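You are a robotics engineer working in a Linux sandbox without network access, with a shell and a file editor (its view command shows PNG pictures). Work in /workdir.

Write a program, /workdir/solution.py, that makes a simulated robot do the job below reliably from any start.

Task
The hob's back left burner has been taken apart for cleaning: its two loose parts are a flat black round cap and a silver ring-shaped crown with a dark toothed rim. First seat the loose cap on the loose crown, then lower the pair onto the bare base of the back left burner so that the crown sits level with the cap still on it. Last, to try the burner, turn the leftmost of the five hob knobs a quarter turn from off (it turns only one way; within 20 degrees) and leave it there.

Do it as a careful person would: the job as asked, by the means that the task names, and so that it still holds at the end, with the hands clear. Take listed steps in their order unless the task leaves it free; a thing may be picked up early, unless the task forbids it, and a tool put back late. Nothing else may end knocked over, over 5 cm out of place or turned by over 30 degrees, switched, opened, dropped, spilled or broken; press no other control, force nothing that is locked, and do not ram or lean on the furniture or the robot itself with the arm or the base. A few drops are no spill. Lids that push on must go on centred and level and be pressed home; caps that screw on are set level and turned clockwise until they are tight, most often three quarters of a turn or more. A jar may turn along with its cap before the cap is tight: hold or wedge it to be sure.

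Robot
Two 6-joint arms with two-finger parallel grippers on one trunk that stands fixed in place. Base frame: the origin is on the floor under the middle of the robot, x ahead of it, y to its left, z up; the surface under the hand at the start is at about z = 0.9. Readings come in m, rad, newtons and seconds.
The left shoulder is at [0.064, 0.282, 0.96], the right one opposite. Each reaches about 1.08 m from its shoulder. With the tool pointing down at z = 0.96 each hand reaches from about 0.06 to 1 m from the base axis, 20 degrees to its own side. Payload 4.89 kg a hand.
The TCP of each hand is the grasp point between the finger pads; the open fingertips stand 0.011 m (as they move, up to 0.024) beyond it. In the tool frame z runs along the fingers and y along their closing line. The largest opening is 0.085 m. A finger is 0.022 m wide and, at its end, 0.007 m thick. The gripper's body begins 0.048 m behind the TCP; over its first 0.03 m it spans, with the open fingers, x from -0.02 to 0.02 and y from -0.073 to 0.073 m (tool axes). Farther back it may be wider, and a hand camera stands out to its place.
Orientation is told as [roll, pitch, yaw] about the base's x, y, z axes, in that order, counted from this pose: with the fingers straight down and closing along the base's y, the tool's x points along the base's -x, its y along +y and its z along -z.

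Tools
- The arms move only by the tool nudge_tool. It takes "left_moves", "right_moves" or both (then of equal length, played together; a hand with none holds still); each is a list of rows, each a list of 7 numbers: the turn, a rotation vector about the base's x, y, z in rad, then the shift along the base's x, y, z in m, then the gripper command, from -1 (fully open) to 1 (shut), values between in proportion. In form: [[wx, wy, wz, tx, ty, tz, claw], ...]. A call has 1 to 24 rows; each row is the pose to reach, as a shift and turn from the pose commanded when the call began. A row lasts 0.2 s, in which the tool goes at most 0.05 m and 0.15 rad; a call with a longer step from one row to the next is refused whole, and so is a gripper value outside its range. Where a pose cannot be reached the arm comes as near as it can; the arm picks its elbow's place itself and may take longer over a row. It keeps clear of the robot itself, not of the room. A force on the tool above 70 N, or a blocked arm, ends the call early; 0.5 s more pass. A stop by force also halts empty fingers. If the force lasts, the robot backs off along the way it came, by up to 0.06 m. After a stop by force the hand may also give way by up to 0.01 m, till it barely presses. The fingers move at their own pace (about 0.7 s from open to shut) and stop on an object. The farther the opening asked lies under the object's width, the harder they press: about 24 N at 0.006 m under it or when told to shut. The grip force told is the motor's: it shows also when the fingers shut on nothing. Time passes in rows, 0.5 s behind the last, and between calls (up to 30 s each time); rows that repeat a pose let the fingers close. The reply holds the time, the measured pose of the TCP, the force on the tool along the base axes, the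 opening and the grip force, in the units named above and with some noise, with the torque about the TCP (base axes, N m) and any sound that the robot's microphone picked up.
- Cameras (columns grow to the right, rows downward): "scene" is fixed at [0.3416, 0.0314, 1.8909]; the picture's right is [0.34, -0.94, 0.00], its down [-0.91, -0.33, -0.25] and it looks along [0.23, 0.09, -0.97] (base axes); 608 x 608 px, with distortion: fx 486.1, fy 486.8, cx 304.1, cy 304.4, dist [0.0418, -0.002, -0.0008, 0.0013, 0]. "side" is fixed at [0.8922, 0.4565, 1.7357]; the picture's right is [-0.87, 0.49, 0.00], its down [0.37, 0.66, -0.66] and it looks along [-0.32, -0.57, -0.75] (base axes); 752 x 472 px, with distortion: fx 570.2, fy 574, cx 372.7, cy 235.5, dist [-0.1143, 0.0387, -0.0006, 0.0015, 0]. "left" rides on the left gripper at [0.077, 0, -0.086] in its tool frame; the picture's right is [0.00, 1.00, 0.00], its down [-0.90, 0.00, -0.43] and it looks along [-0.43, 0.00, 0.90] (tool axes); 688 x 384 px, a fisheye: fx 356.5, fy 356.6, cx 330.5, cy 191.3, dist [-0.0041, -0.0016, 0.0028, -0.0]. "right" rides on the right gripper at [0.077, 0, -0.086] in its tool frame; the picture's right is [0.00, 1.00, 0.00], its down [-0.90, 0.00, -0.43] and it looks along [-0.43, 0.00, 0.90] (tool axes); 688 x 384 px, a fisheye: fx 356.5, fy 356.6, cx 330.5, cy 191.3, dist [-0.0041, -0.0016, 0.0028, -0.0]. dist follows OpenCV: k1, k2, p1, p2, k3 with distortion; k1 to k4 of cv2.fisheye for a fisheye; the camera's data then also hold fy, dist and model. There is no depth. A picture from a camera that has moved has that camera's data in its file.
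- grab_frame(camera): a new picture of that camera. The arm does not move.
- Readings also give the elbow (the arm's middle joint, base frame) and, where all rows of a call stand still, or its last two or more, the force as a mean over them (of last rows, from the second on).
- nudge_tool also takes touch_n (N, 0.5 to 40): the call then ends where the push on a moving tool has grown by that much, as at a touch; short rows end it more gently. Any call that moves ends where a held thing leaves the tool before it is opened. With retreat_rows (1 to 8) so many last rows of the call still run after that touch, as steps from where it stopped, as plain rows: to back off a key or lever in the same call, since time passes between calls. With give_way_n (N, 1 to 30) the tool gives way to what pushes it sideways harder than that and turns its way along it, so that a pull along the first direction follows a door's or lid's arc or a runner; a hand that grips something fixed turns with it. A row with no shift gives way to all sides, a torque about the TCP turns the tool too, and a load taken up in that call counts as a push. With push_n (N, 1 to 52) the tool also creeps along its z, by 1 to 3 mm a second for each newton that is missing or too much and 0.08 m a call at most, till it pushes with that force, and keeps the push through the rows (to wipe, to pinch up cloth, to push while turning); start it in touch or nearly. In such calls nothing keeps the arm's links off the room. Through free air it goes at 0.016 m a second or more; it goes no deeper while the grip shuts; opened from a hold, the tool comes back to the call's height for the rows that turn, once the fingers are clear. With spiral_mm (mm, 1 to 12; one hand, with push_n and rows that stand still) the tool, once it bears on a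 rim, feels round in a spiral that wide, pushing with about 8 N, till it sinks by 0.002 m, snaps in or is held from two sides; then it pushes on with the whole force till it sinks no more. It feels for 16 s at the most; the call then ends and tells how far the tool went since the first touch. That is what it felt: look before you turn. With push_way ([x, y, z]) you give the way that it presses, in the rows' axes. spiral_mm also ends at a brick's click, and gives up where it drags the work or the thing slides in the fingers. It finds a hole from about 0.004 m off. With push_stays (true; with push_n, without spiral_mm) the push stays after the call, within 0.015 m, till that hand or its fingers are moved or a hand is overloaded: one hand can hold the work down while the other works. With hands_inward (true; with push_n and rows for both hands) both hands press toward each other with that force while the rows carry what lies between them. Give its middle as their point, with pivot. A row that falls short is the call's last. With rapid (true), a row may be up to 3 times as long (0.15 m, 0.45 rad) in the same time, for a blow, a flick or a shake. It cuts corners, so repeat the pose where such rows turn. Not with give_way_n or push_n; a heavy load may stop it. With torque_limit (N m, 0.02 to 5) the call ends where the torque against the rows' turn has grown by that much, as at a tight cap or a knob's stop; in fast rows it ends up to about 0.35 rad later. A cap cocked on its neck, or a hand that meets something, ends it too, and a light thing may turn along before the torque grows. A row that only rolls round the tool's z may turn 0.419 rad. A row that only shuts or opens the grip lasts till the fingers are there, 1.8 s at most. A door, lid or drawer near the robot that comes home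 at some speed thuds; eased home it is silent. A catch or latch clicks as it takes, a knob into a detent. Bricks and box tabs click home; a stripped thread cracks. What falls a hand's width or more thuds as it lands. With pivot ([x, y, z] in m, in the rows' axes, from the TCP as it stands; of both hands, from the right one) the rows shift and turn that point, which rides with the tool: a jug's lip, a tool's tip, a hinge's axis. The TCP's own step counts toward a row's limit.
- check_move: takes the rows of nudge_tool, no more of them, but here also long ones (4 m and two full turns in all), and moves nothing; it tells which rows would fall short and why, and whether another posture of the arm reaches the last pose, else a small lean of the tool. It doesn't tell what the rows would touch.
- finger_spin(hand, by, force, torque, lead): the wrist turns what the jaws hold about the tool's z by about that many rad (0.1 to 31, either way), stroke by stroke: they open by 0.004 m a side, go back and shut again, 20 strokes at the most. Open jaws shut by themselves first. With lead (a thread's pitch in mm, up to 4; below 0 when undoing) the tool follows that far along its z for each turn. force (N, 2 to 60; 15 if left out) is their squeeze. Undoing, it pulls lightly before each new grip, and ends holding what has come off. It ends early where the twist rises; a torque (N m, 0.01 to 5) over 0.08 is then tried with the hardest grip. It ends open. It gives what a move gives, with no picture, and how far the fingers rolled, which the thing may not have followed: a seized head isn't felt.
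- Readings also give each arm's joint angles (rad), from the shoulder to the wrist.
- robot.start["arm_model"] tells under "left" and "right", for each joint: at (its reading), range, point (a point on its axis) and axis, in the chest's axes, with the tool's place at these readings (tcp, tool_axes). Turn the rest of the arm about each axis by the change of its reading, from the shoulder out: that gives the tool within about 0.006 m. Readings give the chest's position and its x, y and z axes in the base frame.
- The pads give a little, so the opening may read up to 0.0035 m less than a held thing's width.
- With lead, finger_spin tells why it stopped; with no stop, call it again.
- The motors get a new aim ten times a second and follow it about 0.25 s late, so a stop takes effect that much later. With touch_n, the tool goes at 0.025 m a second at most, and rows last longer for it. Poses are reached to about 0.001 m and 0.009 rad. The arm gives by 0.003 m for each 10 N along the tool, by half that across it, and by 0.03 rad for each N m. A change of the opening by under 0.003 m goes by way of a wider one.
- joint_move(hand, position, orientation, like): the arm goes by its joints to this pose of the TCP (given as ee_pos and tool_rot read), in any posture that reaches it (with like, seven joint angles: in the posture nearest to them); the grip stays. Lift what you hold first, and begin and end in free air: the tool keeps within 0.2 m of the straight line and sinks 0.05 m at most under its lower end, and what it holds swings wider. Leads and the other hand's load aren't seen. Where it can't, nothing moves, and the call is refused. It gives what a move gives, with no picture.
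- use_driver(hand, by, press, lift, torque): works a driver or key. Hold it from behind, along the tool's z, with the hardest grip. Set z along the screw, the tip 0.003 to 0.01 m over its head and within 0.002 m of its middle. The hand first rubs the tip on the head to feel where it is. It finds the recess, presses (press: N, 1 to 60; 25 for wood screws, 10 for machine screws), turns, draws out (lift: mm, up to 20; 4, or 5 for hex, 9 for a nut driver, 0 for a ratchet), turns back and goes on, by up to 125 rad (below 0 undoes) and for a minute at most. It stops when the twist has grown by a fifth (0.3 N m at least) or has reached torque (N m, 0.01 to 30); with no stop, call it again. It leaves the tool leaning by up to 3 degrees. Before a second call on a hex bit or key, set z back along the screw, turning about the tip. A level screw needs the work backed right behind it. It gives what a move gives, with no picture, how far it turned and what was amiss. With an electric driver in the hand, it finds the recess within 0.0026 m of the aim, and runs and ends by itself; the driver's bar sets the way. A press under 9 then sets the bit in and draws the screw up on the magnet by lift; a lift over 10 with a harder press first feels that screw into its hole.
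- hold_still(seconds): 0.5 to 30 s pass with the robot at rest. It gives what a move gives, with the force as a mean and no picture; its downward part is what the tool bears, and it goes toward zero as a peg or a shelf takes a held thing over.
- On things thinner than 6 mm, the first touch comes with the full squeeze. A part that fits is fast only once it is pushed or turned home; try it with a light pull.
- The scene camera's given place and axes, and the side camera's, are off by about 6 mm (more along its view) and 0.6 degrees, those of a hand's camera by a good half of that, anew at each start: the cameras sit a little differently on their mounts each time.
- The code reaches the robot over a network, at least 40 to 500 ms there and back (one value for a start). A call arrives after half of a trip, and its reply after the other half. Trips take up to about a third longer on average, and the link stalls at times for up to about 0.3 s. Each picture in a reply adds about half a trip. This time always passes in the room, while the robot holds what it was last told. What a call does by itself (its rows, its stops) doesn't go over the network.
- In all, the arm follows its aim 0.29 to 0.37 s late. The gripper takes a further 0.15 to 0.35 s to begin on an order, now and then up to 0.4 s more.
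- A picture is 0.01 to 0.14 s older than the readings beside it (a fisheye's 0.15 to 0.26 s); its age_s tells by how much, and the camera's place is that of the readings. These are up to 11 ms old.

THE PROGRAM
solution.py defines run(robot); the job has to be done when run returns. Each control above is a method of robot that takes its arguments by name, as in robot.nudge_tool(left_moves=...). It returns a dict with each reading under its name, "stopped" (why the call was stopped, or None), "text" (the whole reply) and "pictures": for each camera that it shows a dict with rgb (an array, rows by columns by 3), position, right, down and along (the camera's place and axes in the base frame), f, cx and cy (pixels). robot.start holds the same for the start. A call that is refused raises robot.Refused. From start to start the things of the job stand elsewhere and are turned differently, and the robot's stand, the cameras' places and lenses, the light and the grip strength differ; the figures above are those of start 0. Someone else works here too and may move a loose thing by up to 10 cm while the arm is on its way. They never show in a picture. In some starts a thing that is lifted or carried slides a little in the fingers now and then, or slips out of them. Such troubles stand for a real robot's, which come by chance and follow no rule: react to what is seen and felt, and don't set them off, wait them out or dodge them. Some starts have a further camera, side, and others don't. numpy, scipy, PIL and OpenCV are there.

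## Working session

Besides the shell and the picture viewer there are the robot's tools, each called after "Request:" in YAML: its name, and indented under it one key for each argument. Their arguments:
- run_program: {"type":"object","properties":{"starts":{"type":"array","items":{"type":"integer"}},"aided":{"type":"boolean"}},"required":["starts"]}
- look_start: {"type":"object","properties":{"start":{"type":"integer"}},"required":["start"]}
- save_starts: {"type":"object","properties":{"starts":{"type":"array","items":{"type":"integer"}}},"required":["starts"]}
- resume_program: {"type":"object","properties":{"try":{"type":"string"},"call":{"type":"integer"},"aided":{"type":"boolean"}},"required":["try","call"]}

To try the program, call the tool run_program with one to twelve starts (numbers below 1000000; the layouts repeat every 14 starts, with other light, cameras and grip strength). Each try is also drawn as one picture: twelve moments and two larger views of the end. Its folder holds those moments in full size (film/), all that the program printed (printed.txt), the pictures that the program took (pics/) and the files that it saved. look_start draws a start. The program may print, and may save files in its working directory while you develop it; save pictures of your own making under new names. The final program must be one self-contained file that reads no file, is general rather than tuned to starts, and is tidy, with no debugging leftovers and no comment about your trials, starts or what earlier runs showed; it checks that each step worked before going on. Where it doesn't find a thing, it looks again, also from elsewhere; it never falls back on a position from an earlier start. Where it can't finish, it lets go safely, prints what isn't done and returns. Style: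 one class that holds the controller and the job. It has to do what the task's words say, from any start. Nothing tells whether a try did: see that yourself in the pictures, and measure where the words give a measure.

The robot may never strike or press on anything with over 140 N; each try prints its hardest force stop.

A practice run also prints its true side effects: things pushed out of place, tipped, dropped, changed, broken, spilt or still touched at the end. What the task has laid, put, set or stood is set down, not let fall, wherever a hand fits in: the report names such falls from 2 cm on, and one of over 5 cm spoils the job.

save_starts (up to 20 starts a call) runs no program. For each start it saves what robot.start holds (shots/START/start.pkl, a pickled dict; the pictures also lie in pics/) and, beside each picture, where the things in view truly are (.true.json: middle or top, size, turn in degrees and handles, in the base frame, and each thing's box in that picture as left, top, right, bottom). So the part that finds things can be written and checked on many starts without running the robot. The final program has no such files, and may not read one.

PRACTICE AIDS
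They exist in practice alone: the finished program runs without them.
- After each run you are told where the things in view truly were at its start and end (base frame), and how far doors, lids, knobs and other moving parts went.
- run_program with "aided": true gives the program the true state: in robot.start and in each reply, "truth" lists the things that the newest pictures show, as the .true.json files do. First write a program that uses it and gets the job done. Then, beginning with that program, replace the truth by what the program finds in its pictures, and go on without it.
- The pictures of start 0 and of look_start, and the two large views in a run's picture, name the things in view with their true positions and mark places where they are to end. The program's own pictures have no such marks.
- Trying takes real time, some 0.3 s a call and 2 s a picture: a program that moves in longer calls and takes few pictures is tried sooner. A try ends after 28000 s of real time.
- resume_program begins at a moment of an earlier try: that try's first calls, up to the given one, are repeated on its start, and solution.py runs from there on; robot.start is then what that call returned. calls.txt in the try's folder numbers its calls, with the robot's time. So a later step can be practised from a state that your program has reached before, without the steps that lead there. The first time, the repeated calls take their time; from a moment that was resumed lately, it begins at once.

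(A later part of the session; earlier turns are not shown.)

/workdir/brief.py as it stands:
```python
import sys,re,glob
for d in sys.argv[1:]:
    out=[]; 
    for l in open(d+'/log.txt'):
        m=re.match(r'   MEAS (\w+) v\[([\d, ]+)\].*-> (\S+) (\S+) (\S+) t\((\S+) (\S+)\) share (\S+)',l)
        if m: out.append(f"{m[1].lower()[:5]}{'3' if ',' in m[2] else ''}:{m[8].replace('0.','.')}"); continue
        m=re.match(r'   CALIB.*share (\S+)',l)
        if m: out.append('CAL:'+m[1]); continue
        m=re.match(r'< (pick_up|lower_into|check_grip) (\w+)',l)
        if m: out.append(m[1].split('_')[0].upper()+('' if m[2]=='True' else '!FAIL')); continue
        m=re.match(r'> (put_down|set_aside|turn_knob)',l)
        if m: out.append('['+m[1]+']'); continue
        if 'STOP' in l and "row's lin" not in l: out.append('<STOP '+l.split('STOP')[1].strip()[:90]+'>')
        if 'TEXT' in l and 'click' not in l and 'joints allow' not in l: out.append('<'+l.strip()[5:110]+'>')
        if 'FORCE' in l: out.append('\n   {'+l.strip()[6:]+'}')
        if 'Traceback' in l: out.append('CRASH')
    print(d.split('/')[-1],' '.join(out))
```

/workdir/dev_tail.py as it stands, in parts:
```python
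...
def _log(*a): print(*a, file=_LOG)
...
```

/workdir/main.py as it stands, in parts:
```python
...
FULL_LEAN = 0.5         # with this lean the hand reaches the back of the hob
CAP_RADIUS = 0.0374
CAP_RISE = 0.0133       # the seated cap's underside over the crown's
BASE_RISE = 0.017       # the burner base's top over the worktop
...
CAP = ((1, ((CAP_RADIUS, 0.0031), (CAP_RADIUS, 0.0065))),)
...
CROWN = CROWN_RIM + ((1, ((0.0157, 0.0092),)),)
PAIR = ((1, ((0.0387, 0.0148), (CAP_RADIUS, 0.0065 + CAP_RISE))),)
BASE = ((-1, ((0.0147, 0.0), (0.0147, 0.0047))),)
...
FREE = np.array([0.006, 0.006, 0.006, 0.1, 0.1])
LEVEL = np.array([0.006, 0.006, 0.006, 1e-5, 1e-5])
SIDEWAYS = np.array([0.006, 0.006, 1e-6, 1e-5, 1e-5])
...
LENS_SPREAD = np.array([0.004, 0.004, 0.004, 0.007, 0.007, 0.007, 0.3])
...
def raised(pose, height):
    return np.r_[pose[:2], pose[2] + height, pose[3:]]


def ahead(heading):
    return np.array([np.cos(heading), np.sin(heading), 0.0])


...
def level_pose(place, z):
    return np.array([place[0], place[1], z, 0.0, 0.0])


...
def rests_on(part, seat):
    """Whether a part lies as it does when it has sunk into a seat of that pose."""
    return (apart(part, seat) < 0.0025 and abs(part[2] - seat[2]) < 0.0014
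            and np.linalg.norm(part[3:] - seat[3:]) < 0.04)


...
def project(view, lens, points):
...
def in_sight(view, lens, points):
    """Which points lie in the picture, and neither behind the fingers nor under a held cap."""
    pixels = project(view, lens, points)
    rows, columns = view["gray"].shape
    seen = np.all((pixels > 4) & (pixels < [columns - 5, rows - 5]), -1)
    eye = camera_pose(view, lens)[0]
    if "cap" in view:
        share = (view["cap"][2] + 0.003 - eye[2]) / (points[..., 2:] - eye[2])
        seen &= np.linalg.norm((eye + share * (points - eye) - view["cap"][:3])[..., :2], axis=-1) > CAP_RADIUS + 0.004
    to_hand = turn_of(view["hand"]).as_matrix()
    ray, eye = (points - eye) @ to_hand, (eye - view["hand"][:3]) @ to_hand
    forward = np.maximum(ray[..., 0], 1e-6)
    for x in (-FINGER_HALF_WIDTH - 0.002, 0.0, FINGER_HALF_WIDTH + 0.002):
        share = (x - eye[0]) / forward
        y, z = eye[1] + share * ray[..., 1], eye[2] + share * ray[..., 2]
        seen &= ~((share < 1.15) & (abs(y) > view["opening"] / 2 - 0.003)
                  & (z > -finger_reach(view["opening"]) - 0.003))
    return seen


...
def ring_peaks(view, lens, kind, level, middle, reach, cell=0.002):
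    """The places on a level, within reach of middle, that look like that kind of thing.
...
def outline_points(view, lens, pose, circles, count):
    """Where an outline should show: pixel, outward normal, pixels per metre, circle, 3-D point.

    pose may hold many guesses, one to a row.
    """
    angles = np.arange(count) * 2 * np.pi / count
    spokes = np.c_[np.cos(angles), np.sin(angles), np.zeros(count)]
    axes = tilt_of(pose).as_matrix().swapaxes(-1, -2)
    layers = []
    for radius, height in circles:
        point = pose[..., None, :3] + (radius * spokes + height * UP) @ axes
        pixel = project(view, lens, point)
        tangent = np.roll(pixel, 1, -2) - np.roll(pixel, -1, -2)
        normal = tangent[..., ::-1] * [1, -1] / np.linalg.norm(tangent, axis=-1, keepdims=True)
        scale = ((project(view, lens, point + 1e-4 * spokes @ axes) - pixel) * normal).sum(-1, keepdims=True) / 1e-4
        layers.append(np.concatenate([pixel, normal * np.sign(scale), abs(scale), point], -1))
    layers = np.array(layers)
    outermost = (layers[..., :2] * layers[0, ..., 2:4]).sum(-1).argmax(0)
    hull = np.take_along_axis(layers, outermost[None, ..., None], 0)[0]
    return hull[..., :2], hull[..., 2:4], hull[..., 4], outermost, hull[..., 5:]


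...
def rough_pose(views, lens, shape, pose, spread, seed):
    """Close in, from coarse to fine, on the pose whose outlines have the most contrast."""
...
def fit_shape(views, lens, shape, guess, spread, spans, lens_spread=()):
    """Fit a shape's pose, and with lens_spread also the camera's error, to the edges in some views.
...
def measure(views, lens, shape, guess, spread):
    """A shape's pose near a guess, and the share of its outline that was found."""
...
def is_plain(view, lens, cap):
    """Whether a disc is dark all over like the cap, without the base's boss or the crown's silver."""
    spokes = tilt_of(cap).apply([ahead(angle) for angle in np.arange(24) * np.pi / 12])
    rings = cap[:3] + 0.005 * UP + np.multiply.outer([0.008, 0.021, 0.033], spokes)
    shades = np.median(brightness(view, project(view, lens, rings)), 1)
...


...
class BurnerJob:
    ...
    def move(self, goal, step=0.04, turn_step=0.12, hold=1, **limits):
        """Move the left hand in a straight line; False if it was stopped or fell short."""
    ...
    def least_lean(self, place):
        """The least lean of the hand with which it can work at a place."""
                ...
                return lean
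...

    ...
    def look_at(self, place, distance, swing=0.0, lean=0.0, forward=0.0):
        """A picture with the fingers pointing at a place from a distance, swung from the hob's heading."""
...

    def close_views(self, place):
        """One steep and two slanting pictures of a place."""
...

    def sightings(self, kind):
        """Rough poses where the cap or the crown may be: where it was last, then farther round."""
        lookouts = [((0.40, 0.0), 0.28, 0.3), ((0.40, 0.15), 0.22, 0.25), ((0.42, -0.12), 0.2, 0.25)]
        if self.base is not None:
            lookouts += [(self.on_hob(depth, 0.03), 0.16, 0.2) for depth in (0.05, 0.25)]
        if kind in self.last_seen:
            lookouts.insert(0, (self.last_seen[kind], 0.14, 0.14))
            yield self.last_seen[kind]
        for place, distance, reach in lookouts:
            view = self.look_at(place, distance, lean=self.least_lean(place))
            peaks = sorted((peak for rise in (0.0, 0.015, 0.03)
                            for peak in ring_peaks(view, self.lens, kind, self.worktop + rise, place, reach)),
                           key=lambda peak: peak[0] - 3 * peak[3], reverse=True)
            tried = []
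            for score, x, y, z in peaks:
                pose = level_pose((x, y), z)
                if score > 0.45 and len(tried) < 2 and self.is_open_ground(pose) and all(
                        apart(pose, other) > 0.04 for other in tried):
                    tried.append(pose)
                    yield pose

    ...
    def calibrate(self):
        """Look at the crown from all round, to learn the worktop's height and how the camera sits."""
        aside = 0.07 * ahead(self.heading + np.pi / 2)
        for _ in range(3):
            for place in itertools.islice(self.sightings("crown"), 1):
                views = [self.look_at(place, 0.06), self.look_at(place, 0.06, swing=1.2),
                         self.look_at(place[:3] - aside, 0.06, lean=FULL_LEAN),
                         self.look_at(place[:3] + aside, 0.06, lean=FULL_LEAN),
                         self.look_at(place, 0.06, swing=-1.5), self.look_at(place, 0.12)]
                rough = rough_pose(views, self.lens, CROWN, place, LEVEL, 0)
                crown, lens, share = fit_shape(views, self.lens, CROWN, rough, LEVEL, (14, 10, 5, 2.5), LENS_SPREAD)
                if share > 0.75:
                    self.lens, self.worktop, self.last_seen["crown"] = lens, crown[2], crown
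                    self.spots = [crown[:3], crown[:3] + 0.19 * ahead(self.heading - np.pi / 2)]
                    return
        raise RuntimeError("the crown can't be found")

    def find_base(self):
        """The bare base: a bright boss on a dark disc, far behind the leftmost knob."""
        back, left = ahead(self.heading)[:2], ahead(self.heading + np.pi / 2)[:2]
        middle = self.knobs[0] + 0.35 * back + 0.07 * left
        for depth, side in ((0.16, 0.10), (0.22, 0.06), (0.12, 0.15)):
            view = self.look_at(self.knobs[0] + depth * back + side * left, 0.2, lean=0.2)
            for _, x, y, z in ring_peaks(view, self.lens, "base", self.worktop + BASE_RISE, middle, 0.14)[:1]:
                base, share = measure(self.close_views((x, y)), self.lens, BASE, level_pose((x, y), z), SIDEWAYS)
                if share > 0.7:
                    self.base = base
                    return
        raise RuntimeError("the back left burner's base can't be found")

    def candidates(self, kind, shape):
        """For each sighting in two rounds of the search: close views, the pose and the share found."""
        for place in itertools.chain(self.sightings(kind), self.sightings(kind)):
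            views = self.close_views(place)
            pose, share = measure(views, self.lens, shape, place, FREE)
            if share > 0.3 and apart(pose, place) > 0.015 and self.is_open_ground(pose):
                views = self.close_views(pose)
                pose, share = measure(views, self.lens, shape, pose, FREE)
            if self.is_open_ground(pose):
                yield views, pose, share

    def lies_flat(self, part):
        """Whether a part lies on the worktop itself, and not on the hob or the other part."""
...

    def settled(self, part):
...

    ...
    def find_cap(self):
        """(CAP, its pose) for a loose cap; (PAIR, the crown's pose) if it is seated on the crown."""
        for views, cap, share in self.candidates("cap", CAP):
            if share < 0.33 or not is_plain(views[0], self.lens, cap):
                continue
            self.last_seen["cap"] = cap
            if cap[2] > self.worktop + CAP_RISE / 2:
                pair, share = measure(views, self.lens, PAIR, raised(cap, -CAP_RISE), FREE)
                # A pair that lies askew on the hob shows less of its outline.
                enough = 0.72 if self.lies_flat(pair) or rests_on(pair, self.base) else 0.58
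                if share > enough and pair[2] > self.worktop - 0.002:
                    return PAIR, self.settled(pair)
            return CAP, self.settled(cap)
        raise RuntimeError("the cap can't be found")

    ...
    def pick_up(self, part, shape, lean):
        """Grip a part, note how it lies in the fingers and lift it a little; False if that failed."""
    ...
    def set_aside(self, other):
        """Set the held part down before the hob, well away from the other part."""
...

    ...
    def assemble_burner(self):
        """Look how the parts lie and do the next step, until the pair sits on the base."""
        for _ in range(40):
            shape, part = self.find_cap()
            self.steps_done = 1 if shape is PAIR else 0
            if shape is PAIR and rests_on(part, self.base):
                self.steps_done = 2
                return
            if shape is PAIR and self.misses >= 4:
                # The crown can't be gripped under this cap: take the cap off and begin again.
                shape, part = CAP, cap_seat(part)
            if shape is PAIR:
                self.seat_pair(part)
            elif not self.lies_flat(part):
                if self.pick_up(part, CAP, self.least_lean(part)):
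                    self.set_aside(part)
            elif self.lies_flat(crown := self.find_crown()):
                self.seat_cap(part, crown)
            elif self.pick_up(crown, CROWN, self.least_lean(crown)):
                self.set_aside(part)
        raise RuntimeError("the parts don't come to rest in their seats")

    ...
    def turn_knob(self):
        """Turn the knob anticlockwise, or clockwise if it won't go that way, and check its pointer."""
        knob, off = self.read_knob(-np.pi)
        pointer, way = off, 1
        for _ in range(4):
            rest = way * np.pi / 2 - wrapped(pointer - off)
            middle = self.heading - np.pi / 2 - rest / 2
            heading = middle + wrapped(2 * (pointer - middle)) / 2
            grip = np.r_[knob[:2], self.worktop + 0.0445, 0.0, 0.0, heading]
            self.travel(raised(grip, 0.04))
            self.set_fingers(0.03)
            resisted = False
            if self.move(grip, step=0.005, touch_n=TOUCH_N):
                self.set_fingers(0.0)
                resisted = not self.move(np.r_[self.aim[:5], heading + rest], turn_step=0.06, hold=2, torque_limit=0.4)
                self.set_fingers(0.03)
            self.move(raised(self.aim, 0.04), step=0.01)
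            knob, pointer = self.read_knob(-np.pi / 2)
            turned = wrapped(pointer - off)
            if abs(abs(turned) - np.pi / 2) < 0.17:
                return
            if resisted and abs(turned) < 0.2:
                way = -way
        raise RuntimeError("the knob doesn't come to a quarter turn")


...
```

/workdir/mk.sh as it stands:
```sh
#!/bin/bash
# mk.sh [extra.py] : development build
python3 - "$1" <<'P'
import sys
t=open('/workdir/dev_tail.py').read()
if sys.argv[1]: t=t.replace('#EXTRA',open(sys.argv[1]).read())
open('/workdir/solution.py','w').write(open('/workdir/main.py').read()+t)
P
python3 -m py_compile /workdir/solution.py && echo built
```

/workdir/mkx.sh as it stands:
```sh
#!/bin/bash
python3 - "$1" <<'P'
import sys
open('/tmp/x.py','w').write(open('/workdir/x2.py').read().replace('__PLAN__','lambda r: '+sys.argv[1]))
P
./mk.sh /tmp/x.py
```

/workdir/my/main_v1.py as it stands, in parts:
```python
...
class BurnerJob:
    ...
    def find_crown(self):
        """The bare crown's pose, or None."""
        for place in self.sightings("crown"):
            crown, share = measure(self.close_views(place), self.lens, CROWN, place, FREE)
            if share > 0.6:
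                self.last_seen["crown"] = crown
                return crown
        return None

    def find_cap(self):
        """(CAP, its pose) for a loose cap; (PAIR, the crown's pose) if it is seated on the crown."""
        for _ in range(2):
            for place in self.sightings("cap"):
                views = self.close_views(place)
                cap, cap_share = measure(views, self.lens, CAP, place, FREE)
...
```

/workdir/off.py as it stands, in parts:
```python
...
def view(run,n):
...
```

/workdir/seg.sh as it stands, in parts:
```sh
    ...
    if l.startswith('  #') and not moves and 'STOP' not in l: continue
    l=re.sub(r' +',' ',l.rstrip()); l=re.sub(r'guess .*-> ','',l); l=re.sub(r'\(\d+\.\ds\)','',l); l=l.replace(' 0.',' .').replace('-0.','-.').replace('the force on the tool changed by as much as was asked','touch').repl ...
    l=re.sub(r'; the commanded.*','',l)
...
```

```bash
cd /workdir && python3 - <<'E'
s=open('main.py').read()
def rep(a,b):
    global s
    assert s.count(a)==1,(s.count(a),a)
    s=s.replace(a,b)
rep('''        """Rough poses where the cap or the crown may be: where it was last, then farther round."""''',
    '''        """Rough poses where the cap or the crown may be: where it was last, then twice all round."""''')
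rep('''        for place, distance, reach in lookouts:
''','''        for place, distance, reach in lookouts + lookouts:
''')
rep('''        for _ in range(3):
            for place in itertools.islice(self.sightings("crown"), 1):
                views = [self.look_at(place, 0.06), self.look_at(place, 0.06, swing=1.2),
                         self.look_at(place[:3] - aside, 0.06, lean=FULL_LEAN),
                         self.look_at(place[:3] + aside, 0.06, lean=FULL_LEAN),
                         self.look_at(place, 0.06, swing=-1.5), self.look_at(place, 0.12)]
                rough = rough_pose(views, self.lens, CROWN, place, LEVEL, 0)
                crown, lens, share = fit_shape(views, self.lens, CROWN, rough, LEVEL, (14, 10, 5, 2.5), LENS_SPREAD)
                if share > 0.75:
                    self.lens, self.worktop, self.last_seen["crown"] = lens, crown[2], crown
                    self.spots = [crown[:3], crown[:3] + 0.19 * ahead(self.heading - np.pi / 2)]
                    return
''','''        for place in self.sightings("crown"):
            views = [self.look_at(place, 0.06), self.look_at(place, 0.06, swing=1.2),
                     self.look_at(place[:3] - aside, 0.06, lean=FULL_LEAN),
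                     self.look_at(place[:3] + aside, 0.06, lean=FULL_LEAN),
                     self.look_at(place, 0.06, swing=-1.5), self.look_at(place, 0.12)]
            rough = rough_pose(views, self.lens, CROWN, place, LEVEL, 0)
            crown, lens, share = fit_shape(views, self.lens, CROWN, rough, LEVEL, (14, 10, 5, 2.5), LENS_SPREAD)
            if share > 0.75:
                self.lens, self.worktop, self.last_seen["crown"] = lens, crown[2], crown
                self.spots = [crown[:3], crown[:3] + 0.19 * ahead(self.heading - np.pi / 2)]
                return
''')
rep('''        """For each sighting in two rounds of the search: close views, the pose and the share found."""
        for place in itertools.chain(self.sightings(kind), self.sightings(kind)):
''','''        """For each sighting: close views of it, the measured pose and the share of the outline found."""
        for place in self.sightings(kind):
''')
rep('''        for views, cap, share in self.candidates("cap", CAP):
            if share < 0.33 or not is_plain(views[0], self.lens, cap):
                continue
            self.last_seen["cap"] = cap
            if cap[2] > self.worktop + CAP_RISE / 2:
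                pair, share = measure(views, self.lens, PAIR, raised(cap, -CAP_RISE), FREE)
                # A pair that lies askew on the hob shows less of its outline.
                enough = 0.72 if self.lies_flat(pair) or rests_on(pair, self.base) else 0.58
                if share > enough and pair[2] > self.worktop - 0.002:
                    return PAIR, self.settled(pair)
            return CAP, self.settled(cap)
''','''        for views, cap, cap_share in self.candidates("cap", CAP):
            if not is_plain(views[0], self.lens, cap):
                continue
            if cap[2] > self.worktop + CAP_RISE / 2:
                pair, pair_share = measure(views, self.lens, PAIR, raised(cap, -CAP_RISE), FREE)
                # A pair that lies askew on the hob shows less of its outline.
                enough = 0.72 if self.lies_flat(pair) or rests_on(pair, self.base) else 0.58
                if pair_share > enough and pair[2] > self.worktop - 0.002:
                    self.last_seen.update(cap=cap, crown=pair)
                    return PAIR, self.settled(pair)
            if cap_share > 0.33:
                self.last_seen["cap"] = cap
                return CAP, self.settled(cap)
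''')
rep('''                if self.pick_up(part, CAP, self.least_lean(part)):
                    self.set_aside(part)
''','''                if self.pick_up(part, CAP, self.least_lean(part)):
                    self.set_aside(self.last_seen["crown"])
''')
rep('''        seen &= np.linalg.norm((eye + share * (points - eye) - view["cap"][:3])[..., :2], axis=-1) > CAP_RADIUS + 0.004
''','''        crossing = eye + share * (points - eye) - view["cap"][:3]
        seen &= np.linalg.norm(crossing[..., :2], axis=-1) > CAP_RADIUS + 0.004
''')
rep('''        scale = ((project(view, lens, point + 1e-4 * spokes @ axes) - pixel) * normal).sum(-1, keepdims=True) / 1e-4
''','''        outward = (project(view, lens, point + 1e-4 * spokes @ axes) - pixel) / 1e-4
        scale = (outward * normal).sum(-1, keepdims=True)
''')
rep('''                resisted = not self.move(np.r_[self.aim[:5], heading + rest], turn_step=0.06, hold=2, torque_limit=0.4)
''','''                goal = np.r_[self.aim[:5], heading + rest]
                resisted = not self.move(goal, turn_step=0.06, hold=2, torque_limit=0.4)
''')
rep('''            for _, x, y, z in ring_peaks(view, self.lens, "base", self.worktop + BASE_RISE, middle, 0.14)[:1]:
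                base, share = measure(self.close_views((x, y)), self.lens, BASE, level_pose((x, y), z), SIDEWAYS)
''','''            for _, x, y, z in ring_peaks(view, self.lens, "base", self.worktop + BASE_RISE, middle, 0.14)[:1]:
                place = level_pose((x, y), z)
                base, share = measure(self.close_views(place), self.lens, BASE, place, SIDEWAYS)
''')
open('main.py','w').write(s)
E
cat > x3.py <<'E'
# the crown isn't where it was measured
_Dev0 = Dev
class Dev(_Dev0):
    def __init__(self, robot):
        super().__init__(robot)
        self.rng = np.random.default_rng(int(robot.start["pictures"]["left"]["rgb"].sum()))
        self.plan = [0.09, 0.05, 0.025, 0.012]
    def seat_cap(self, cap, crown):
        if self.plan:
            a = self.rng.uniform(0, 2 * np.pi)
            off = np.r_[self.plan.pop(0) * ahead(a), 0, 0]
            off[0] = min(off[0], 0.03)
            _log(f"   FORCE crown off by {np.round(off[:2]*1e3)}")
            crown = self.last_seen["crown"] = crown + off
        return super().seat_cap(cap, crown)
    def turn_knob(self): pass
E
./mk.sh x3.py
```

```text
built
```

Request:
run_program:
  starts: [210,211,212]
  aided: true

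```text
start 210: the program ran to its end; ended at 161 s after 101 calls; force stops 0; side effects: none; picture: runs/016_start210/film.png
truly, at the start (base frame, m): medium burner cap middle [0.469, -0.058, 0.904], turned 27.0 degrees; back left burner crown top [0.45, 0.1, 0.916], turned -90.0 degrees; medium burner crown middle [0.45, 0.1, 0.908], turned -90.0 degrees; back left burner knob middle [0.569, -0.053, 0.916], turned to 0.0 degrees (shut 0.0, open 150.0); middle burner knob middle [0.569, -0.185, 0.916], turned to 0.0 degrees (shut 0.0, open 150.0); front right burner knob middle [0.569, -0.251, 0.916], turned to 0.0 degrees (shut 0.0, open 150.0); front left burner knob middle [0.569, -0.119, 0.916], turned to 0.0 degrees (shut 0.0, open 150.0); back right burner knob middle [0.569, -0.317, 0.916], turned to 0.0 degrees (shut 0.0, open 150.0); small saucepan middle [0.738, -0.195, 0.996], turned -176.0 degrees; egg middle [0.805, -0.148, 0.975], turned 42.0 degrees; egg middle [0.824, -0.215, 0.975], turned 148.0 degrees; small burner cap middle [0.699, 0.018, 0.935], turned -90.0 degrees; wok burner cap middle [0.803, -0.186, 0.932], turned -90.0 degrees; small burner crown middle [0.699, 0.018, 0.926], turned -90.0 degrees; wok burner crown middle [0.803, -0.186, 0.924], turned -90.0 degrees; centre pan support middle [0.807, -0.185, 0.927], turned -90.0 degrees
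truly, at the end (base frame, m): medium burner cap middle [0.904, 0.027, 0.935], turned 27.0 degrees; back left burner crown top [0.904, 0.026, 0.934], turned -90.0 degrees; medium burner crown middle [0.904, 0.026, 0.926], turned -90.0 degrees; back left burner knob middle [0.569, -0.053, 0.916], turned to 0.0 degrees (shut 0.0, open 150.0); striped tea towel middle [0.666, 0.28, 0.911]; small burner cap middle [0.699, 0.018, 0.935], turned -90.0 degrees; small burner crown middle [0.699, 0.018, 0.926], turned -90.0 degrees; front left burner knob middle [0.569, -0.119, 0.916], turned to 0.0 degrees (shut 0.0, open 150.0)
truly, parts that move: back left burner knob turns from 0 (shut) to 150 (open) degrees: 0 at the start, 0 to 0 on the way, 0 at the end; middle burner knob turns from 0 (shut) to 150 (open) degrees: 0 at the start, 0 to 0 on the way, 0 at the end; front right burner knob turns from 0 (shut) to 150 (open) degrees: 0 at the start, 0 to 0 on the way, 0 at the end; front left burner knob turns from 0 (shut) to 150 (open) degrees: 0 at the start, 0 to 0 on the way, 0 at the end; back right burner knob turns from 0 (shut) to 150 (open) degrees: 0 at the start, 0 to 0 on the way, 0 at the end; pepper grinder head turns from 0 (shut) to 360 (open) degrees: 0 at the start, 0 to 0 on the way, 0 at the end; salt grinder head turns from 0 (shut) to 360 (open) degrees: -0 at the start, -0 to -0 on the way, -0 at the end; kitchen timer dial turns from 0 (shut) to 355 (open) degrees: 0 at the start, 0 to 0 on the way, 0 at the end
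Done: the burner is together and its knob is turned a quarter turn.

start 211: the program ran to its end; ended at 265 s after 187 calls; force stops 0; side effects: none; picture: runs/016_start211/film.png
truly, at the start (base frame, m): medium burner cap middle [0.418, -0.118, 0.904], turned -145.0 degrees; back left burner crown top [0.45, 0.05, 0.916], turned -90.0 degrees; medium burner crown middle [0.45, 0.05, 0.908], turned -90.0 degrees; back left burner knob middle [0.569, -0.103, 0.916], turned to 0.0 degrees (shut 0.0, open 150.0); middle burner knob middle [0.569, -0.235, 0.916], turned to 0.0 degrees (shut 0.0, open 150.0); front right burner knob middle [0.569, -0.301, 0.916], turned to 0.0 degrees (shut 0.0, open 150.0); front left burner knob middle [0.569, -0.169, 0.916], turned to 0.0 degrees (shut 0.0, open 150.0); back right burner knob middle [0.569, -0.367, 0.916], turned to 0.0 degrees (shut 0.0, open 150.0); small saucepan middle [0.738, -0.245, 0.996], turned -176.0 degrees; egg middle [0.805, -0.198, 0.975], turned 42.0 degrees; egg middle [0.824, -0.265, 0.975], turned 148.0 degrees; small burner cap middle [0.698, -0.032, 0.935], turned -90.0 degrees; wok burner cap middle [0.803, -0.236, 0.932], turned -90.0 degrees; small burner crown middle [0.698, -0.032, 0.926], turned -90.0 degrees; wok burner crown middle [0.803, -0.236, 0.924], turned -90.0 degrees; centre pan support middle [0.807, -0.235, 0.927], turned -90.0 degrees
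truly, at the end (base frame, m): medium burner cap middle [0.903, -0.023, 0.935], turned -142.0 degrees; back left burner crown top [0.903, -0.024, 0.934], turned -90.0 degrees; medium burner crown middle [0.903, -0.024, 0.926], turned -90.0 degrees; back left burner knob middle [0.569, -0.103, 0.916], turned to 0.0 degrees (shut 0.0, open 150.0); striped tea towel middle [0.666, 0.23, 0.911]; small burner cap middle [0.698, -0.032, 0.935], turned -90.0 degrees; left pan support middle [0.38, 0.555, 0.922], turned 0.0 degrees; small burner crown middle [0.698, -0.032, 0.926], turned -90.0 degrees
truly, parts that move: back left burner knob turns from 0 (shut) to 150 (open) degrees: 0 at the start, 0 to 0 on the way, 0 at the end; middle burner knob turns from 0 (shut) to 150 (open) degrees: 0 at the start, 0 to 0 on the way, 0 at the end; front right burner knob turns from 0 (shut) to 150 (open) degrees: 0 at the start, 0 to 0 on the way, 0 at the end; front left burner knob turns from 0 (shut) to 150 (open) degrees: 0 at the start, 0 to 0 on the way, 0 at the end; back right burner knob turns from 0 (shut) to 150 (open) degrees: 0 at the start, 0 to 0 on the way, 0 at the end; pepper grinder head turns from 0 (shut) to 360 (open) degrees: 0 at the start, 0 to 0 on the way, 0 at the end; salt grinder head turns from 0 (shut) to 360 (open) degrees: -0 at the start, -0 to -0 on the way, -0 at the end; kitchen timer dial turns from 0 (shut) to 355 (open) degrees: 0 at the start, 0 to 0 on the way, 0 at the end
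Done: the burner is together and its knob is turned a quarter turn.

start 212: the program ran to its end; ended at 324 s after 213 calls; force stops 0; side effects: none; picture: runs/016_start212/film.png
truly, at the start (base frame, m): medium burner cap middle [0.486, -0.014, 0.904], turned -83.0 degrees; back left burner crown top [0.45, 0.15, 0.916], turned -90.0 degrees; medium burner crown middle [0.45, 0.15, 0.908], turned -90.0 degrees; back left burner knob middle [0.569, -0.003, 0.916], turned to 0.0 degrees (shut 0.0, open 150.0); striped tea towel middle [0.666, 0.33, 0.911]; middle burner knob middle [0.569, -0.135, 0.916], turned to 0.0 degrees (shut 0.0, open 150.0); front right burner knob middle [0.569, -0.201, 0.916], turned to 0.0 degrees (shut 0.0, open 150.0); front left burner knob middle [0.569, -0.069, 0.916], turned to 0.0 degrees (shut 0.0, open 150.0); back right burner knob middle [0.569, -0.267, 0.916], turned to 0.0 degrees (shut 0.0, open 150.0); kitchen timer dial middle [0.865, 0.355, 0.948], turned to 0.0 degrees (shut 0.0, open 355.0); small burner cap middle [0.699, 0.068, 0.935], turned -90.0 degrees; small burner crown middle [0.699, 0.068, 0.926], turned -90.0 degrees; kitchen timer middle [0.865, 0.355, 0.917], turned -75.0 degrees; bamboo chopping board middle [0.675, 0.635, 0.916], turned -89.0 degrees; egg cup middle [0.87, 0.445, 0.931], turned -90.0 degrees; small saucepan middle [0.739, -0.145, 0.996], turned -176.0 degrees
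truly, at the end (base frame, m): medium burner cap middle [0.904, 0.077, 0.935], turned -81.0 degrees; back left burner crown top [0.905, 0.076, 0.934], turned -86.0 degrees; medium burner crown middle [0.905, 0.076, 0.926], turned -86.0 degrees; back left burner knob middle [0.569, -0.003, 0.916], turned to 0.0 degrees (shut 0.0, open 150.0); striped tea towel middle [0.666, 0.33, 0.911]; small burner cap middle [0.699, 0.068, 0.935], turned -90.0 degrees; small burner crown middle [0.699, 0.068, 0.926], turned -90.0 degrees; front left burner knob middle [0.569, -0.069, 0.916], turned to 0.0 degrees (shut 0.0, open 150.0); middle burner knob middle [0.569, -0.135, 0.916], turned to 0.0 degrees (shut 0.0, open 150.0)
truly, parts that move: back left burner knob turns from 0 (shut) to 150 (open) degrees: 0 at the start, 0 to 0 on the way, 0 at the end; middle burner knob turns from 0 (shut) to 150 (open) degrees: 0 at the start, 0 to 0 on the way, 0 at the end; front right burner knob turns from 0 (shut) to 150 (open) degrees: 0 at the start, 0 to 0 on the way, 0 at the end; front left burner knob turns from 0 (shut) to 150 (open) degrees: 0 at the start, 0 to 0 on the way, 0 at the end; back right burner knob turns from 0 (shut) to 150 (open) degrees: 0 at the start, 0 to 0 on the way, 0 at the end; kitchen timer dial turns from 0 (shut) to 355 (open) degrees: 0 at the start, 0 to 0 on the way, 0 at the end; pepper grinder head turns from 0 (shut) to 360 (open) degrees: 0 at the start, 0 to 0 on the way, 0 at the end; salt grinder head turns from 0 (shut) to 360 (open) degrees: -0 at the start, -0 to -0 on the way, -0 at the end
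Done: the burner is together and its knob is turned a quarter turn.
```

```bash
cd /workdir && python3 brief.py runs/016_* | sed 's/the force on the tool changed by as much as was asked/touch/g; s/stopped in row [0-9]* (left hand): //g; s/the held thing left the[^>]*/SLIP/g'; grep -h "MEAS CROWN_RIM" runs/016_*/log.txt | sed -E 's/t\([^)]*\)//g; s/\([0-9.]+s\).*\|/ |/' | cut -c1-160
```

```text
016_start210 CAL:0.97 base3:.97 cap3:.87 crown3:1.00 
   {crown off by [-46.  77.]} cap:.92 cap:.93 PICK cap:.92 CHECK crown:.72 LOWER cap3:.76 pair3:.90 pair:.97 pair:.97 PICK pair:1.00 CHECK LOWER cap3:.84 pair3:1.00
016_start211 CAL:0.99 base3:.96 cap3:.88 crown3:.98 
   {crown off by [-21.  87.]} cap:.89 cap:.90 PICK <STOP SLIP> cap3:.88 cap3:.88 crown3:.11 crown3:.98 
   {crown off by [-2. 50.]} cap:.86 cap:.86 PICK cap:.78 CHECK crown:.18 [set_aside] [put_down] cap3:.84 crown3:.09 crown3:.98 
   {crown off by [-11. -23.]} cap:.89 cap:.89 PICK cap:.74 CHECK crown:1.00 LOWER cap3:.53 pair3:.91 pair:.90 pair:.99 PICK pair:1.00 CHECK LOWER cap3:.74 pair3:.96
016_start212 CAL:0.99 base3:.91 cap3:.61 crown3:1.00 
   {crown off by [-81.  39.]} cap:.71 cap:.70 PICK cap:.89 CHECK crown:.00 [set_aside] [put_down] cap3:.88 crown3:.14 crown3:1.00 
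   {crown off by [ 25. -43.]} cap:.91 cap:.91 PICK!FAIL cap3:.90 crown3:.11 crown3:1.00 
   {crown off by [18. 17.]} cap:.90 cap:.88 <STOP SLIP> PICK!FAIL cap3:.89 crown3:1.00 crown3:1.00 
   {crown off by [-7.  9.]} cap:.89 cap:.89 PICK cap:.76 CHECK crown:1.00 LOWER cap3:.76 pair3:.87 pair:.92 pair:.95 PICK pair:.99 CHECK LOWER cap3:.82 pair3:.98
   MEAS CROWN_RIM v[64] guess 0.4030 0.1769 0.8998  -> 0.4492 0.1001 0.8998  share 0.72  | crown 0.450 0.100 0.8998 tilt 0 yaw -90.0
   MEAS CROWN_RIM v[108] guess 0.4474 0.1004 0.8997  -> 0.4445 0.0806 0.8997  share 0.18  | crown 0.450 0.050 0.8998 tilt 0 yaw -90.0
   MEAS CROWN_RIM v[150] guess 0.4381 0.0279 0.8997  -> 0.4495 0.0505 0.8997  share 1.00  | crown 0.450 0.050 0.8998 tilt 0 yaw -90.0
   MEAS CROWN_RIM v[65] guess 0.3686 0.1893 0.8998  -> 0.3795 0.1879 0.8998  share 0.00  | crown 0.450 0.150 0.8998 tilt 0 yaw -90.0
   MEAS CROWN_RIM v[176] guess 0.4423 0.1599 0.8998  -> 0.4496 0.1503 0.8998  share 1.00  | crown 0.450 0.150 0.8998 tilt 0 yaw -90.0
```

```bash
cd /workdir && ./mkx.sh '[("drop CAP",r.uniform(.005,.07)),("drop PAIR",r.uniform(.2,.36)),("drop PAIR",r.uniform(.03,.09)),("drop PAIR",r.uniform(.004,.03))]'
```

```text
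built
```

Request:
run_program:
  starts: [222,226,229,233]
  aided: true

```text
start 222: the program ran to its end; ended at 590 s after 357 calls; force stops 0; side effects: none; picture: runs/017_start222/film.png
truly, at the start (base frame, m): medium burner cap middle [0.373, -0.105, 0.904], turned -121.0 degrees; back left burner crown top [0.45, 0.15, 0.916], turned -90.0 degrees; medium burner crown middle [0.45, 0.15, 0.908], turned -90.0 degrees; back left burner knob middle [0.569, -0.003, 0.916], turned to 0.0 degrees (shut 0.0, open 150.0); back right burner knob middle [0.569, -0.267, 0.916], turned to 0.0 degrees (shut 0.0, open 150.0); front right burner knob middle [0.569, -0.201, 0.916], turned to 0.0 degrees (shut 0.0, open 150.0); middle burner knob middle [0.569, -0.135, 0.916], turned to 0.0 degrees (shut 0.0, open 150.0); front left burner knob middle [0.569, -0.069, 0.916], turned to 0.0 degrees (shut 0.0, open 150.0); small saucepan middle [0.739, -0.145, 0.996], turned -176.0 degrees; egg middle [0.824, -0.165, 0.975], turned 148.0 degrees; egg middle [0.805, -0.098, 0.975], turned 42.0 degrees; wok burner cap middle [0.803, -0.136, 0.932], turned -90.0 degrees; right pan support middle [0.807, -0.343, 0.927], turned -90.0 degrees; wok burner crown middle [0.803, -0.136, 0.924], turned -90.0 degrees; centre pan support middle [0.807, -0.135, 0.927], turned -90.0 degrees; small burner cap middle [0.699, 0.068, 0.935], turned -90.0 degrees
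truly, at the end (base frame, m): medium burner cap middle [0.904, 0.075, 0.935], turned -97.0 degrees; back left burner crown top [0.905, 0.076, 0.934], turned -53.0 degrees; medium burner crown middle [0.905, 0.076, 0.926], turned -53.0 degrees; back left burner knob middle [0.569, -0.003, 0.916], turned to 0.0 degrees (shut 0.0, open 150.0); striped tea towel middle [0.666, 0.33, 0.911]; small burner cap middle [0.699, 0.068, 0.935], turned -90.0 degrees; small burner crown middle [0.699, 0.068, 0.926], turned -90.0 degrees; front left burner knob middle [0.569, -0.069, 0.916], turned to 0.0 degrees (shut 0.0, open 150.0); middle burner knob middle [0.569, -0.135, 0.916], turned to 0.0 degrees (shut 0.0, open 150.0)
truly, parts that move: back left burner knob turns from 0 (shut) to 150 (open) degrees: 0 at the start, 0 to 0 on the way, 0 at the end; back right burner knob turns from 0 (shut) to 150 (open) degrees: 0 at the start, 0 to 0 on the way, 0 at the end; front right burner knob turns from 0 (shut) to 150 (open) degrees: 0 at the start, 0 to 0 on the way, 0 at the end; middle burner knob turns from 0 (shut) to 150 (open) degrees: 0 at the start, 0 to 0 on the way, 0 at the end; front left burner knob turns from 0 (shut) to 150 (open) degrees: 0 at the start, 0 to 0 on the way, 0 at the end; pepper grinder head turns from 0 (shut) to 360 (open) degrees: 0 at the start, 0 to 0 on the way, 0 at the end; salt grinder head turns from 0 (shut) to 360 (open) degrees: -0 at the start, -0 to -0 on the way, -0 at the end; top wide unit pan drawer slides from 0 (shut) to 660 (open) mm: 0 at the start, 0 to 0 on the way, 0 at the end
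Done: the burner is together and its knob is turned a quarter turn.

start 226: the program ran to its end; ended at 408 s after 226 calls; force stops 0; side effects: none; picture: runs/017_start226/film.png
truly, at the start (base frame, m): medium burner cap middle [0.486, -0.014, 0.904], turned -83.0 degrees; back left burner crown top [0.45, 0.15, 0.916], turned -90.0 degrees; medium burner crown middle [0.45, 0.15, 0.908], turned -90.0 degrees; back left burner knob middle [0.569, -0.003, 0.916], turned to 0.0 degrees (shut 0.0, open 150.0); middle burner knob middle [0.569, -0.135, 0.916], turned to 0.0 degrees (shut 0.0, open 150.0); front right burner knob middle [0.569, -0.201, 0.916], turned to 0.0 degrees (shut 0.0, open 150.0); front left burner knob middle [0.569, -0.069, 0.916], turned to 0.0 degrees (shut 0.0, open 150.0); back right burner knob middle [0.569, -0.267, 0.916], turned to 0.0 degrees (shut 0.0, open 150.0); small saucepan middle [0.739, -0.144, 0.996], turned -175.0 degrees; small burner cap middle [0.698, 0.068, 0.935], turned -90.0 degrees; egg middle [0.805, -0.098, 0.975], turned 42.0 degrees; small burner crown middle [0.698, 0.069, 0.926], turned -90.0 degrees; egg middle [0.824, -0.164, 0.975], turned 148.0 degrees
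truly, at the end (base frame, m): medium burner cap middle [0.903, 0.076, 0.935], turned -49.0 degrees; back left burner crown top [0.904, 0.076, 0.934], turned -90.0 degrees; medium burner crown middle [0.904, 0.076, 0.926], turned -90.0 degrees; back left burner knob middle [0.569, -0.003, 0.916], turned to 0.0 degrees (shut 0.0, open 150.0); striped tea towel middle [0.666, 0.33, 0.911]; small burner cap middle [0.698, 0.068, 0.935], turned -90.0 degrees; small burner crown middle [0.698, 0.069, 0.926], turned -90.0 degrees; front left burner knob middle [0.569, -0.069, 0.916], turned to 0.0 degrees (shut 0.0, open 150.0); top narrow unit drawer middle [0.59, 0.325, 0.778], slid to 0.0 (shut 0.0, open 0.66); middle burner knob middle [0.569, -0.135, 0.916], turned to 0.0 degrees (shut 0.0, open 150.0)
truly, parts that move: back left burner knob turns from 0 (shut) to 150 (open) degrees: 0 at the start, 0 to 0 on the way, 0 at the end; middle burner knob turns from 0 (shut) to 150 (open) degrees: 0 at the start, 0 to 0 on the way, 0 at the end; front right burner knob turns from 0 (shut) to 150 (open) degrees: 0 at the start, 0 to 0 on the way, 0 at the end; front left burner knob turns from 0 (shut) to 150 (open) degrees: 0 at the start, 0 to 0 on the way, 0 at the end; back right burner knob turns from 0 (shut) to 150 (open) degrees: 0 at the start, 0 to 0 on the way, 0 at the end; top narrow unit drawer slides from 0 (shut) to 660 (open) mm: 0 at the start, 0 to 0 on the way, 0 at the end; second narrow unit drawer slides from 0 (shut) to 660 (open) mm: 0 at the start, 0 to 0 on the way, 0 at the end; top wide unit pan drawer slides from 0 (shut) to 660 (open) mm: 0 at the start, 0 to 0 on the way, 0 at the end
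Done: the burner is together and its knob is turned a quarter turn.

start 229: the program ran to its end; ended at 378 s after 272 calls; force stops 0; side effects: none; picture: runs/017_start229/film.png
truly, at the start (base frame, m): medium burner cap middle [0.521, -0.069, 0.904], turned -7.0 degrees; back left burner crown top [0.5, 0.15, 0.916], turned -90.0 degrees; medium burner crown middle [0.5, 0.15, 0.908], turned -90.0 degrees; back left burner knob middle [0.619, -0.003, 0.916], turned to 0.0 degrees (shut 0.0, open 150.0); front right burner knob middle [0.619, -0.201, 0.916], turned to 0.0 degrees (shut 0.0, open 150.0); back right burner knob middle [0.619, -0.267, 0.916], turned to 0.0 degrees (shut 0.0, open 150.0); middle burner knob middle [0.619, -0.135, 0.916], turned to 0.0 degrees (shut 0.0, open 150.0); front left burner knob middle [0.619, -0.069, 0.916], turned to 0.0 degrees (shut 0.0, open 150.0); small saucepan middle [0.789, -0.145, 0.996], turned -176.0 degrees; egg middle [0.855, -0.098, 0.975], turned 42.0 degrees; egg middle [0.874, -0.165, 0.975], turned 148.0 degrees; wok burner cap middle [0.853, -0.136, 0.932], turned -90.0 degrees
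truly, at the end (base frame, m): medium burner cap middle [0.953, 0.076, 0.935], turned 61.0 degrees; back left burner crown top [0.955, 0.076, 0.934], turned -91.0 degrees; medium burner crown middle [0.955, 0.076, 0.926], turned -91.0 degrees; back left burner knob middle [0.619, -0.003, 0.916], turned to 0.0 degrees (shut 0.0, open 150.0); striped tea towel middle [0.716, 0.33, 0.911]; front left burner knob middle [0.619, -0.069, 0.916], turned to 0.0 degrees (shut 0.0, open 150.0); small burner cap middle [0.749, 0.068, 0.935], turned -90.0 degrees; small burner crown middle [0.749, 0.068, 0.926], turned -90.0 degrees; top narrow unit drawer middle [0.64, 0.325, 0.778], slid to 0.0 (shut 0.0, open 0.66)
truly, parts that move: back left burner knob turns from 0 (shut) to 150 (open) degrees: 0 at the start, 0 to 0 on the way, 0 at the end; front right burner knob turns from 0 (shut) to 150 (open) degrees: 0 at the start, 0 to 0 on the way, 0 at the end; back right burner knob turns from 0 (shut) to 150 (open) degrees: 0 at the start, 0 to 0 on the way, 0 at the end; middle burner knob turns from 0 (shut) to 150 (open) degrees: 0 at the start, 0 to 0 on the way, 0 at the end; front left burner knob turns from 0 (shut) to 150 (open) degrees: 0 at the start, 0 to 0 on the way, 0 at the end; pepper grinder head turns from 0 (shut) to 360 (open) degrees: 0 at the start, 0 to 0 on the way, 0 at the end; salt grinder head turns from 0 (shut) to 360 (open) degrees: -0 at the start, -0 to -0 on the way, -0 at the end; kitchen timer dial turns from 0 (shut) to 355 (open) degrees: 0 at the start, 0 to 0 on the way, 0 at the end
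Done: the burner is together and its knob is turned a quarter turn.

start 233: the program ran to its end; ended at 430 s after 263 calls; force stops 0; side effects: none; picture: runs/017_start233/film.png
truly, at the start (base frame, m): medium burner cap middle [0.34, -0.012, 0.904], turned -2.0 degrees; back left burner crown top [0.4, 0.1, 0.916], turned -90.0 degrees; medium burner crown middle [0.4, 0.1, 0.908], turned -90.0 degrees; back left burner knob middle [0.519, -0.053, 0.916], turned to 0.0 degrees (shut 0.0, open 150.0); middle burner knob middle [0.519, -0.185, 0.916], turned to 0.0 degrees (shut 0.0, open 150.0); front right burner knob middle [0.519, -0.251, 0.916], turned to 0.0 degrees (shut 0.0, open 150.0); front left burner knob middle [0.519, -0.119, 0.916], turned to 0.0 degrees (shut 0.0, open 150.0); back right burner knob middle [0.519, -0.317, 0.916], turned to 0.0 degrees (shut 0.0, open 150.0); striped tea towel middle [0.616, 0.28, 0.911]; small saucepan middle [0.688, -0.195, 0.996], turned -176.0 degrees; small burner cap middle [0.649, 0.018, 0.935], turned -90.0 degrees; egg middle [0.755, -0.148, 0.975], turned 42.0 degrees; small burner crown middle [0.649, 0.018, 0.926], turned -90.0 degrees
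truly, at the end (base frame, m): medium burner cap middle [0.852, 0.026, 0.935], turned -63.0 degrees; back left burner crown top [0.854, 0.026, 0.934], turned -90.0 degrees; medium burner crown middle [0.854, 0.026, 0.926], turned -90.0 degrees; back left burner knob middle [0.519, -0.053, 0.916], turned to 0.0 degrees (shut 0.0, open 150.0); striped tea towel middle [0.616, 0.28, 0.911]; small burner cap middle [0.649, 0.018, 0.935], turned -90.0 degrees; small burner crown middle [0.649, 0.018, 0.926], turned -90.0 degrees; front left burner knob middle [0.519, -0.119, 0.916], turned to 0.0 degrees (shut 0.0, open 150.0)
truly, parts that move: back left burner knob turns from 0 (shut) to 150 (open) degrees: 0 at the start, 0 to 0 on the way, 0 at the end; middle burner knob turns from 0 (shut) to 150 (open) degrees: 0 at the start, 0 to 0 on the way, 0 at the end; front right burner knob turns from 0 (shut) to 150 (open) degrees: 0 at the start, 0 to 0 on the way, 0 at the end; front left burner knob turns from 0 (shut) to 150 (open) degrees: 0 at the start, 0 to 0 on the way, 0 at the end; back right burner knob turns from 0 (shut) to 150 (open) degrees: 0 at the start, 0 to 0 on the way, 0 at the end; pepper grinder head turns from 0 (shut) to 360 (open) degrees: 0 at the start, 0 to 0 on the way, 0 at the end; salt grinder head turns from 0 (shut) to 360 (open) degrees: -0 at the start, -0 to -0 on the way, -0 at the end; top wide unit pan drawer slides from 0 (shut) to 660 (open) mm: 0 at the start, 0 to 0 on the way, 0 at the end
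Done: the burner is together and its knob is turned a quarter turn.
```

```bash
cd /workdir && for s in 222 226 229 233; do echo -n "$s: "; grep -E "FORCE|< pick_up False|held thing" runs/017_start$s/log.txt | sed -E 's/.*FORCE found (CAP|PAIR) ([0-9.]{4})[0-9]* (-?[0-9.]{4})[0-9]* ([0-9.]{5}).*/\1(\2,\3,\4)/; s/.*FORCE (drop.*)/{\1}/; s/< pick_up False/miss/; s/.*held thing.*/SLIP/' | tr '\n' ' '; echo; done
```

```text
222: CAP(0.37,-0.10,0.900) {drop CAP at 43} CAP(0.44,0.10,0.912) SLIP miss CAP(0.44,0.09,0.910) miss CAP(0.44,0.09,0.910) miss CAP(0.43,0.08,0.907) miss CAP(0.43,0.09,0.900) PAIR(0.45,0.17,0.900) {drop PAIR at 352} PAIR(0.56,0.16,0.907) miss PAIR(0.57,0.17,0.907) miss PAIR(0.57,0.17,0.908) {drop PAIR at 79} PAIR(0.80,0.07,0.905) miss PAIR(0.80,0.07,0.905) {drop PAIR at 27} PAIR(0.85,0.07,0.913) PAIR(0.79,0.11,0.905) miss PAIR(0.79,0.11,0.905) PAIR(0.82,0.07,0.908) miss PAIR(0.82,0.07,0.908) PAIR(0.90,0.07,0.918) 
226: CAP(0.48,-0.01,0.900) {drop CAP at 59} CAP(0.44,0.17,0.900) PAIR(0.41,0.24,0.900) {drop PAIR at 320} PAIR(0.59,0.16,0.906) {drop PAIR at 80} PAIR(0.81,0.07,0.907) {drop PAIR at 15} PAIR(0.88,0.07,0.920) PAIR(0.79,0.11,0.905) PAIR(0.90,0.07,0.917) 
229: CAP(0.52,-0.06,0.900) {drop CAP at 40} CAP(0.51,0.10,0.911) CAP(0.49,-0.03,0.900) miss CAP(0.49,-0.03,0.900) PAIR(0.49,0.14,0.900) {drop PAIR at 246} PAIR(0.72,0.16,0.906) {drop PAIR at 63} PAIR(0.88,0.07,0.908) PAIR(0.85,0.10,0.905) {drop PAIR at 22} PAIR(0.90,0.07,0.913) PAIR(0.84,0.11,0.905) PAIR(0.95,0.07,0.917) 
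233: CAP(0.33,-0.01,0.899) {drop CAP at 64} CAP(0.37,0.04,0.907) miss CAP(0.37,0.04,0.907) miss CAP(0.36,0.04,0.907) miss CAP(0.36,0.04,0.906) CAP(0.39,-0.09,0.899) PAIR(0.40,0.10,0.899) {drop PAIR at 251} PAIR(0.61,0.11,0.906) {drop PAIR at 85} PAIR(0.76,0.02,0.906) {drop PAIR at 20} PAIR(0.80,0.02,0.912) PAIR(0.74,0.06,0.904) PAIR(0.85,0.02,0.917) 
```

```bash
cd /workdir && python3 - <<'E'
import re
for run,skip in (('017_start233',1),('017_start222',2)):
    L=open(f'runs/{run}/log.txt').read().split('\n')
    idx=[i for i,l in enumerate(L) if 'FORCE found CAP' in l][skip:skip+4]
    print(run)
    for i in idx:
        print(' ',L[i][15:150])
        for l in L[i+1:]:
            m=re.search(r'goal \[(.*?)\] err \[(.*?)\] op (\S+) gf (\S+) F (\[.*?\])(.*)',l)
            if m and ('STOP' in m[6] or float(m[4])>5):
                g=[float(x) for x in m[1].split()]
                print('     goal',g[:3],'deg',[round(x*57.3) for x in g[3:]],'err',m[2].split(),'op',m[3],'F',m[5],m[6][:30])
            if l.startswith('< pick_up'): break
E
```

```text
017_start233
  CAP 0.3745 0.0437 0.9076 t(15.3 -1.4) // cap 0.374 0.043 0.9060 tilt 13 yaw -3.0 | crown 0.401 0.103 0.8998 tilt 0 yaw -91.0
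  CAP 0.3723 0.0446 0.9074 t(14.3 -1.2) // cap 0.372 0.044 0.9060 tilt 13 yaw 0.0 | crown 0.401 0.103 0.8998 tilt 0 yaw -91.0
  CAP 0.3694 0.0461 0.9073 t(14.1 -2.7) // cap 0.369 0.046 0.9060 tilt 13 yaw 0.0 | crown 0.401 0.103 0.8998 tilt 0 yaw -91.0
  CAP 0.3658 0.0494 0.9060 t(11.4 -5.8) // cap 0.366 0.049 0.9060 tilt 13 yaw -1.0 | crown 0.402 0.104 0.8998 tilt 0 yaw -92.0
     goal [0.3641, 0.046, 0.9227] deg [0, -13, 63] err ['0.1', '-0.2', '0.4'] op 0.0755 F [0.0, -0.6, 0.8]  
     goal [0.3641, 0.046, 0.9495] deg [0, -13, 63] err ['0.2', '-0.4', '-0.5'] op 0.0755 F [0.5, 1.3, -1.3]  
017_start222
  CAP 0.4469 0.0936 0.9109 t(20.2 -1.9) // cap 0.445 0.093 0.9090 tilt 18 yaw -119.0 | crown 0.450 0.150 0.8998 tilt 0 yaw -90.0
  CAP 0.4443 0.0938 0.9107 t(19.5 -2.8) // cap 0.442 0.093 0.9090 tilt 18 yaw -118.0 | crown 0.450 0.151 0.8998 tilt 0 yaw -90.0
  CAP 0.4389 0.0889 0.9076 t(14.4 -1.2) // cap 0.437 0.088 0.9060 tilt 13 yaw -124.0 | crown 0.451 0.154 0.8998 tilt 0 yaw -90.0
  CAP 0.4349 0.0913 0.9007 t(0.0 0.0) // cap 0.434 0.091 0.9000 tilt 0 yaw -123.0 | crown 0.458 0.172 0.8998 tilt 0 yaw -95.0
     goal [0.4349, 0.0911, 0.9177] deg [0, 0, 26] err ['-0.3', '-0.4', '0.'] op 0.0754 F [-0.2, 0.1, 0.0]  
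     goal [0.4348, 0.0911, 0.9507] deg [0, 0, 26] err ['-0.', '-0.4', '-0.3'] op 0.0754 F [0.0, -0.6, -0.9]  
```

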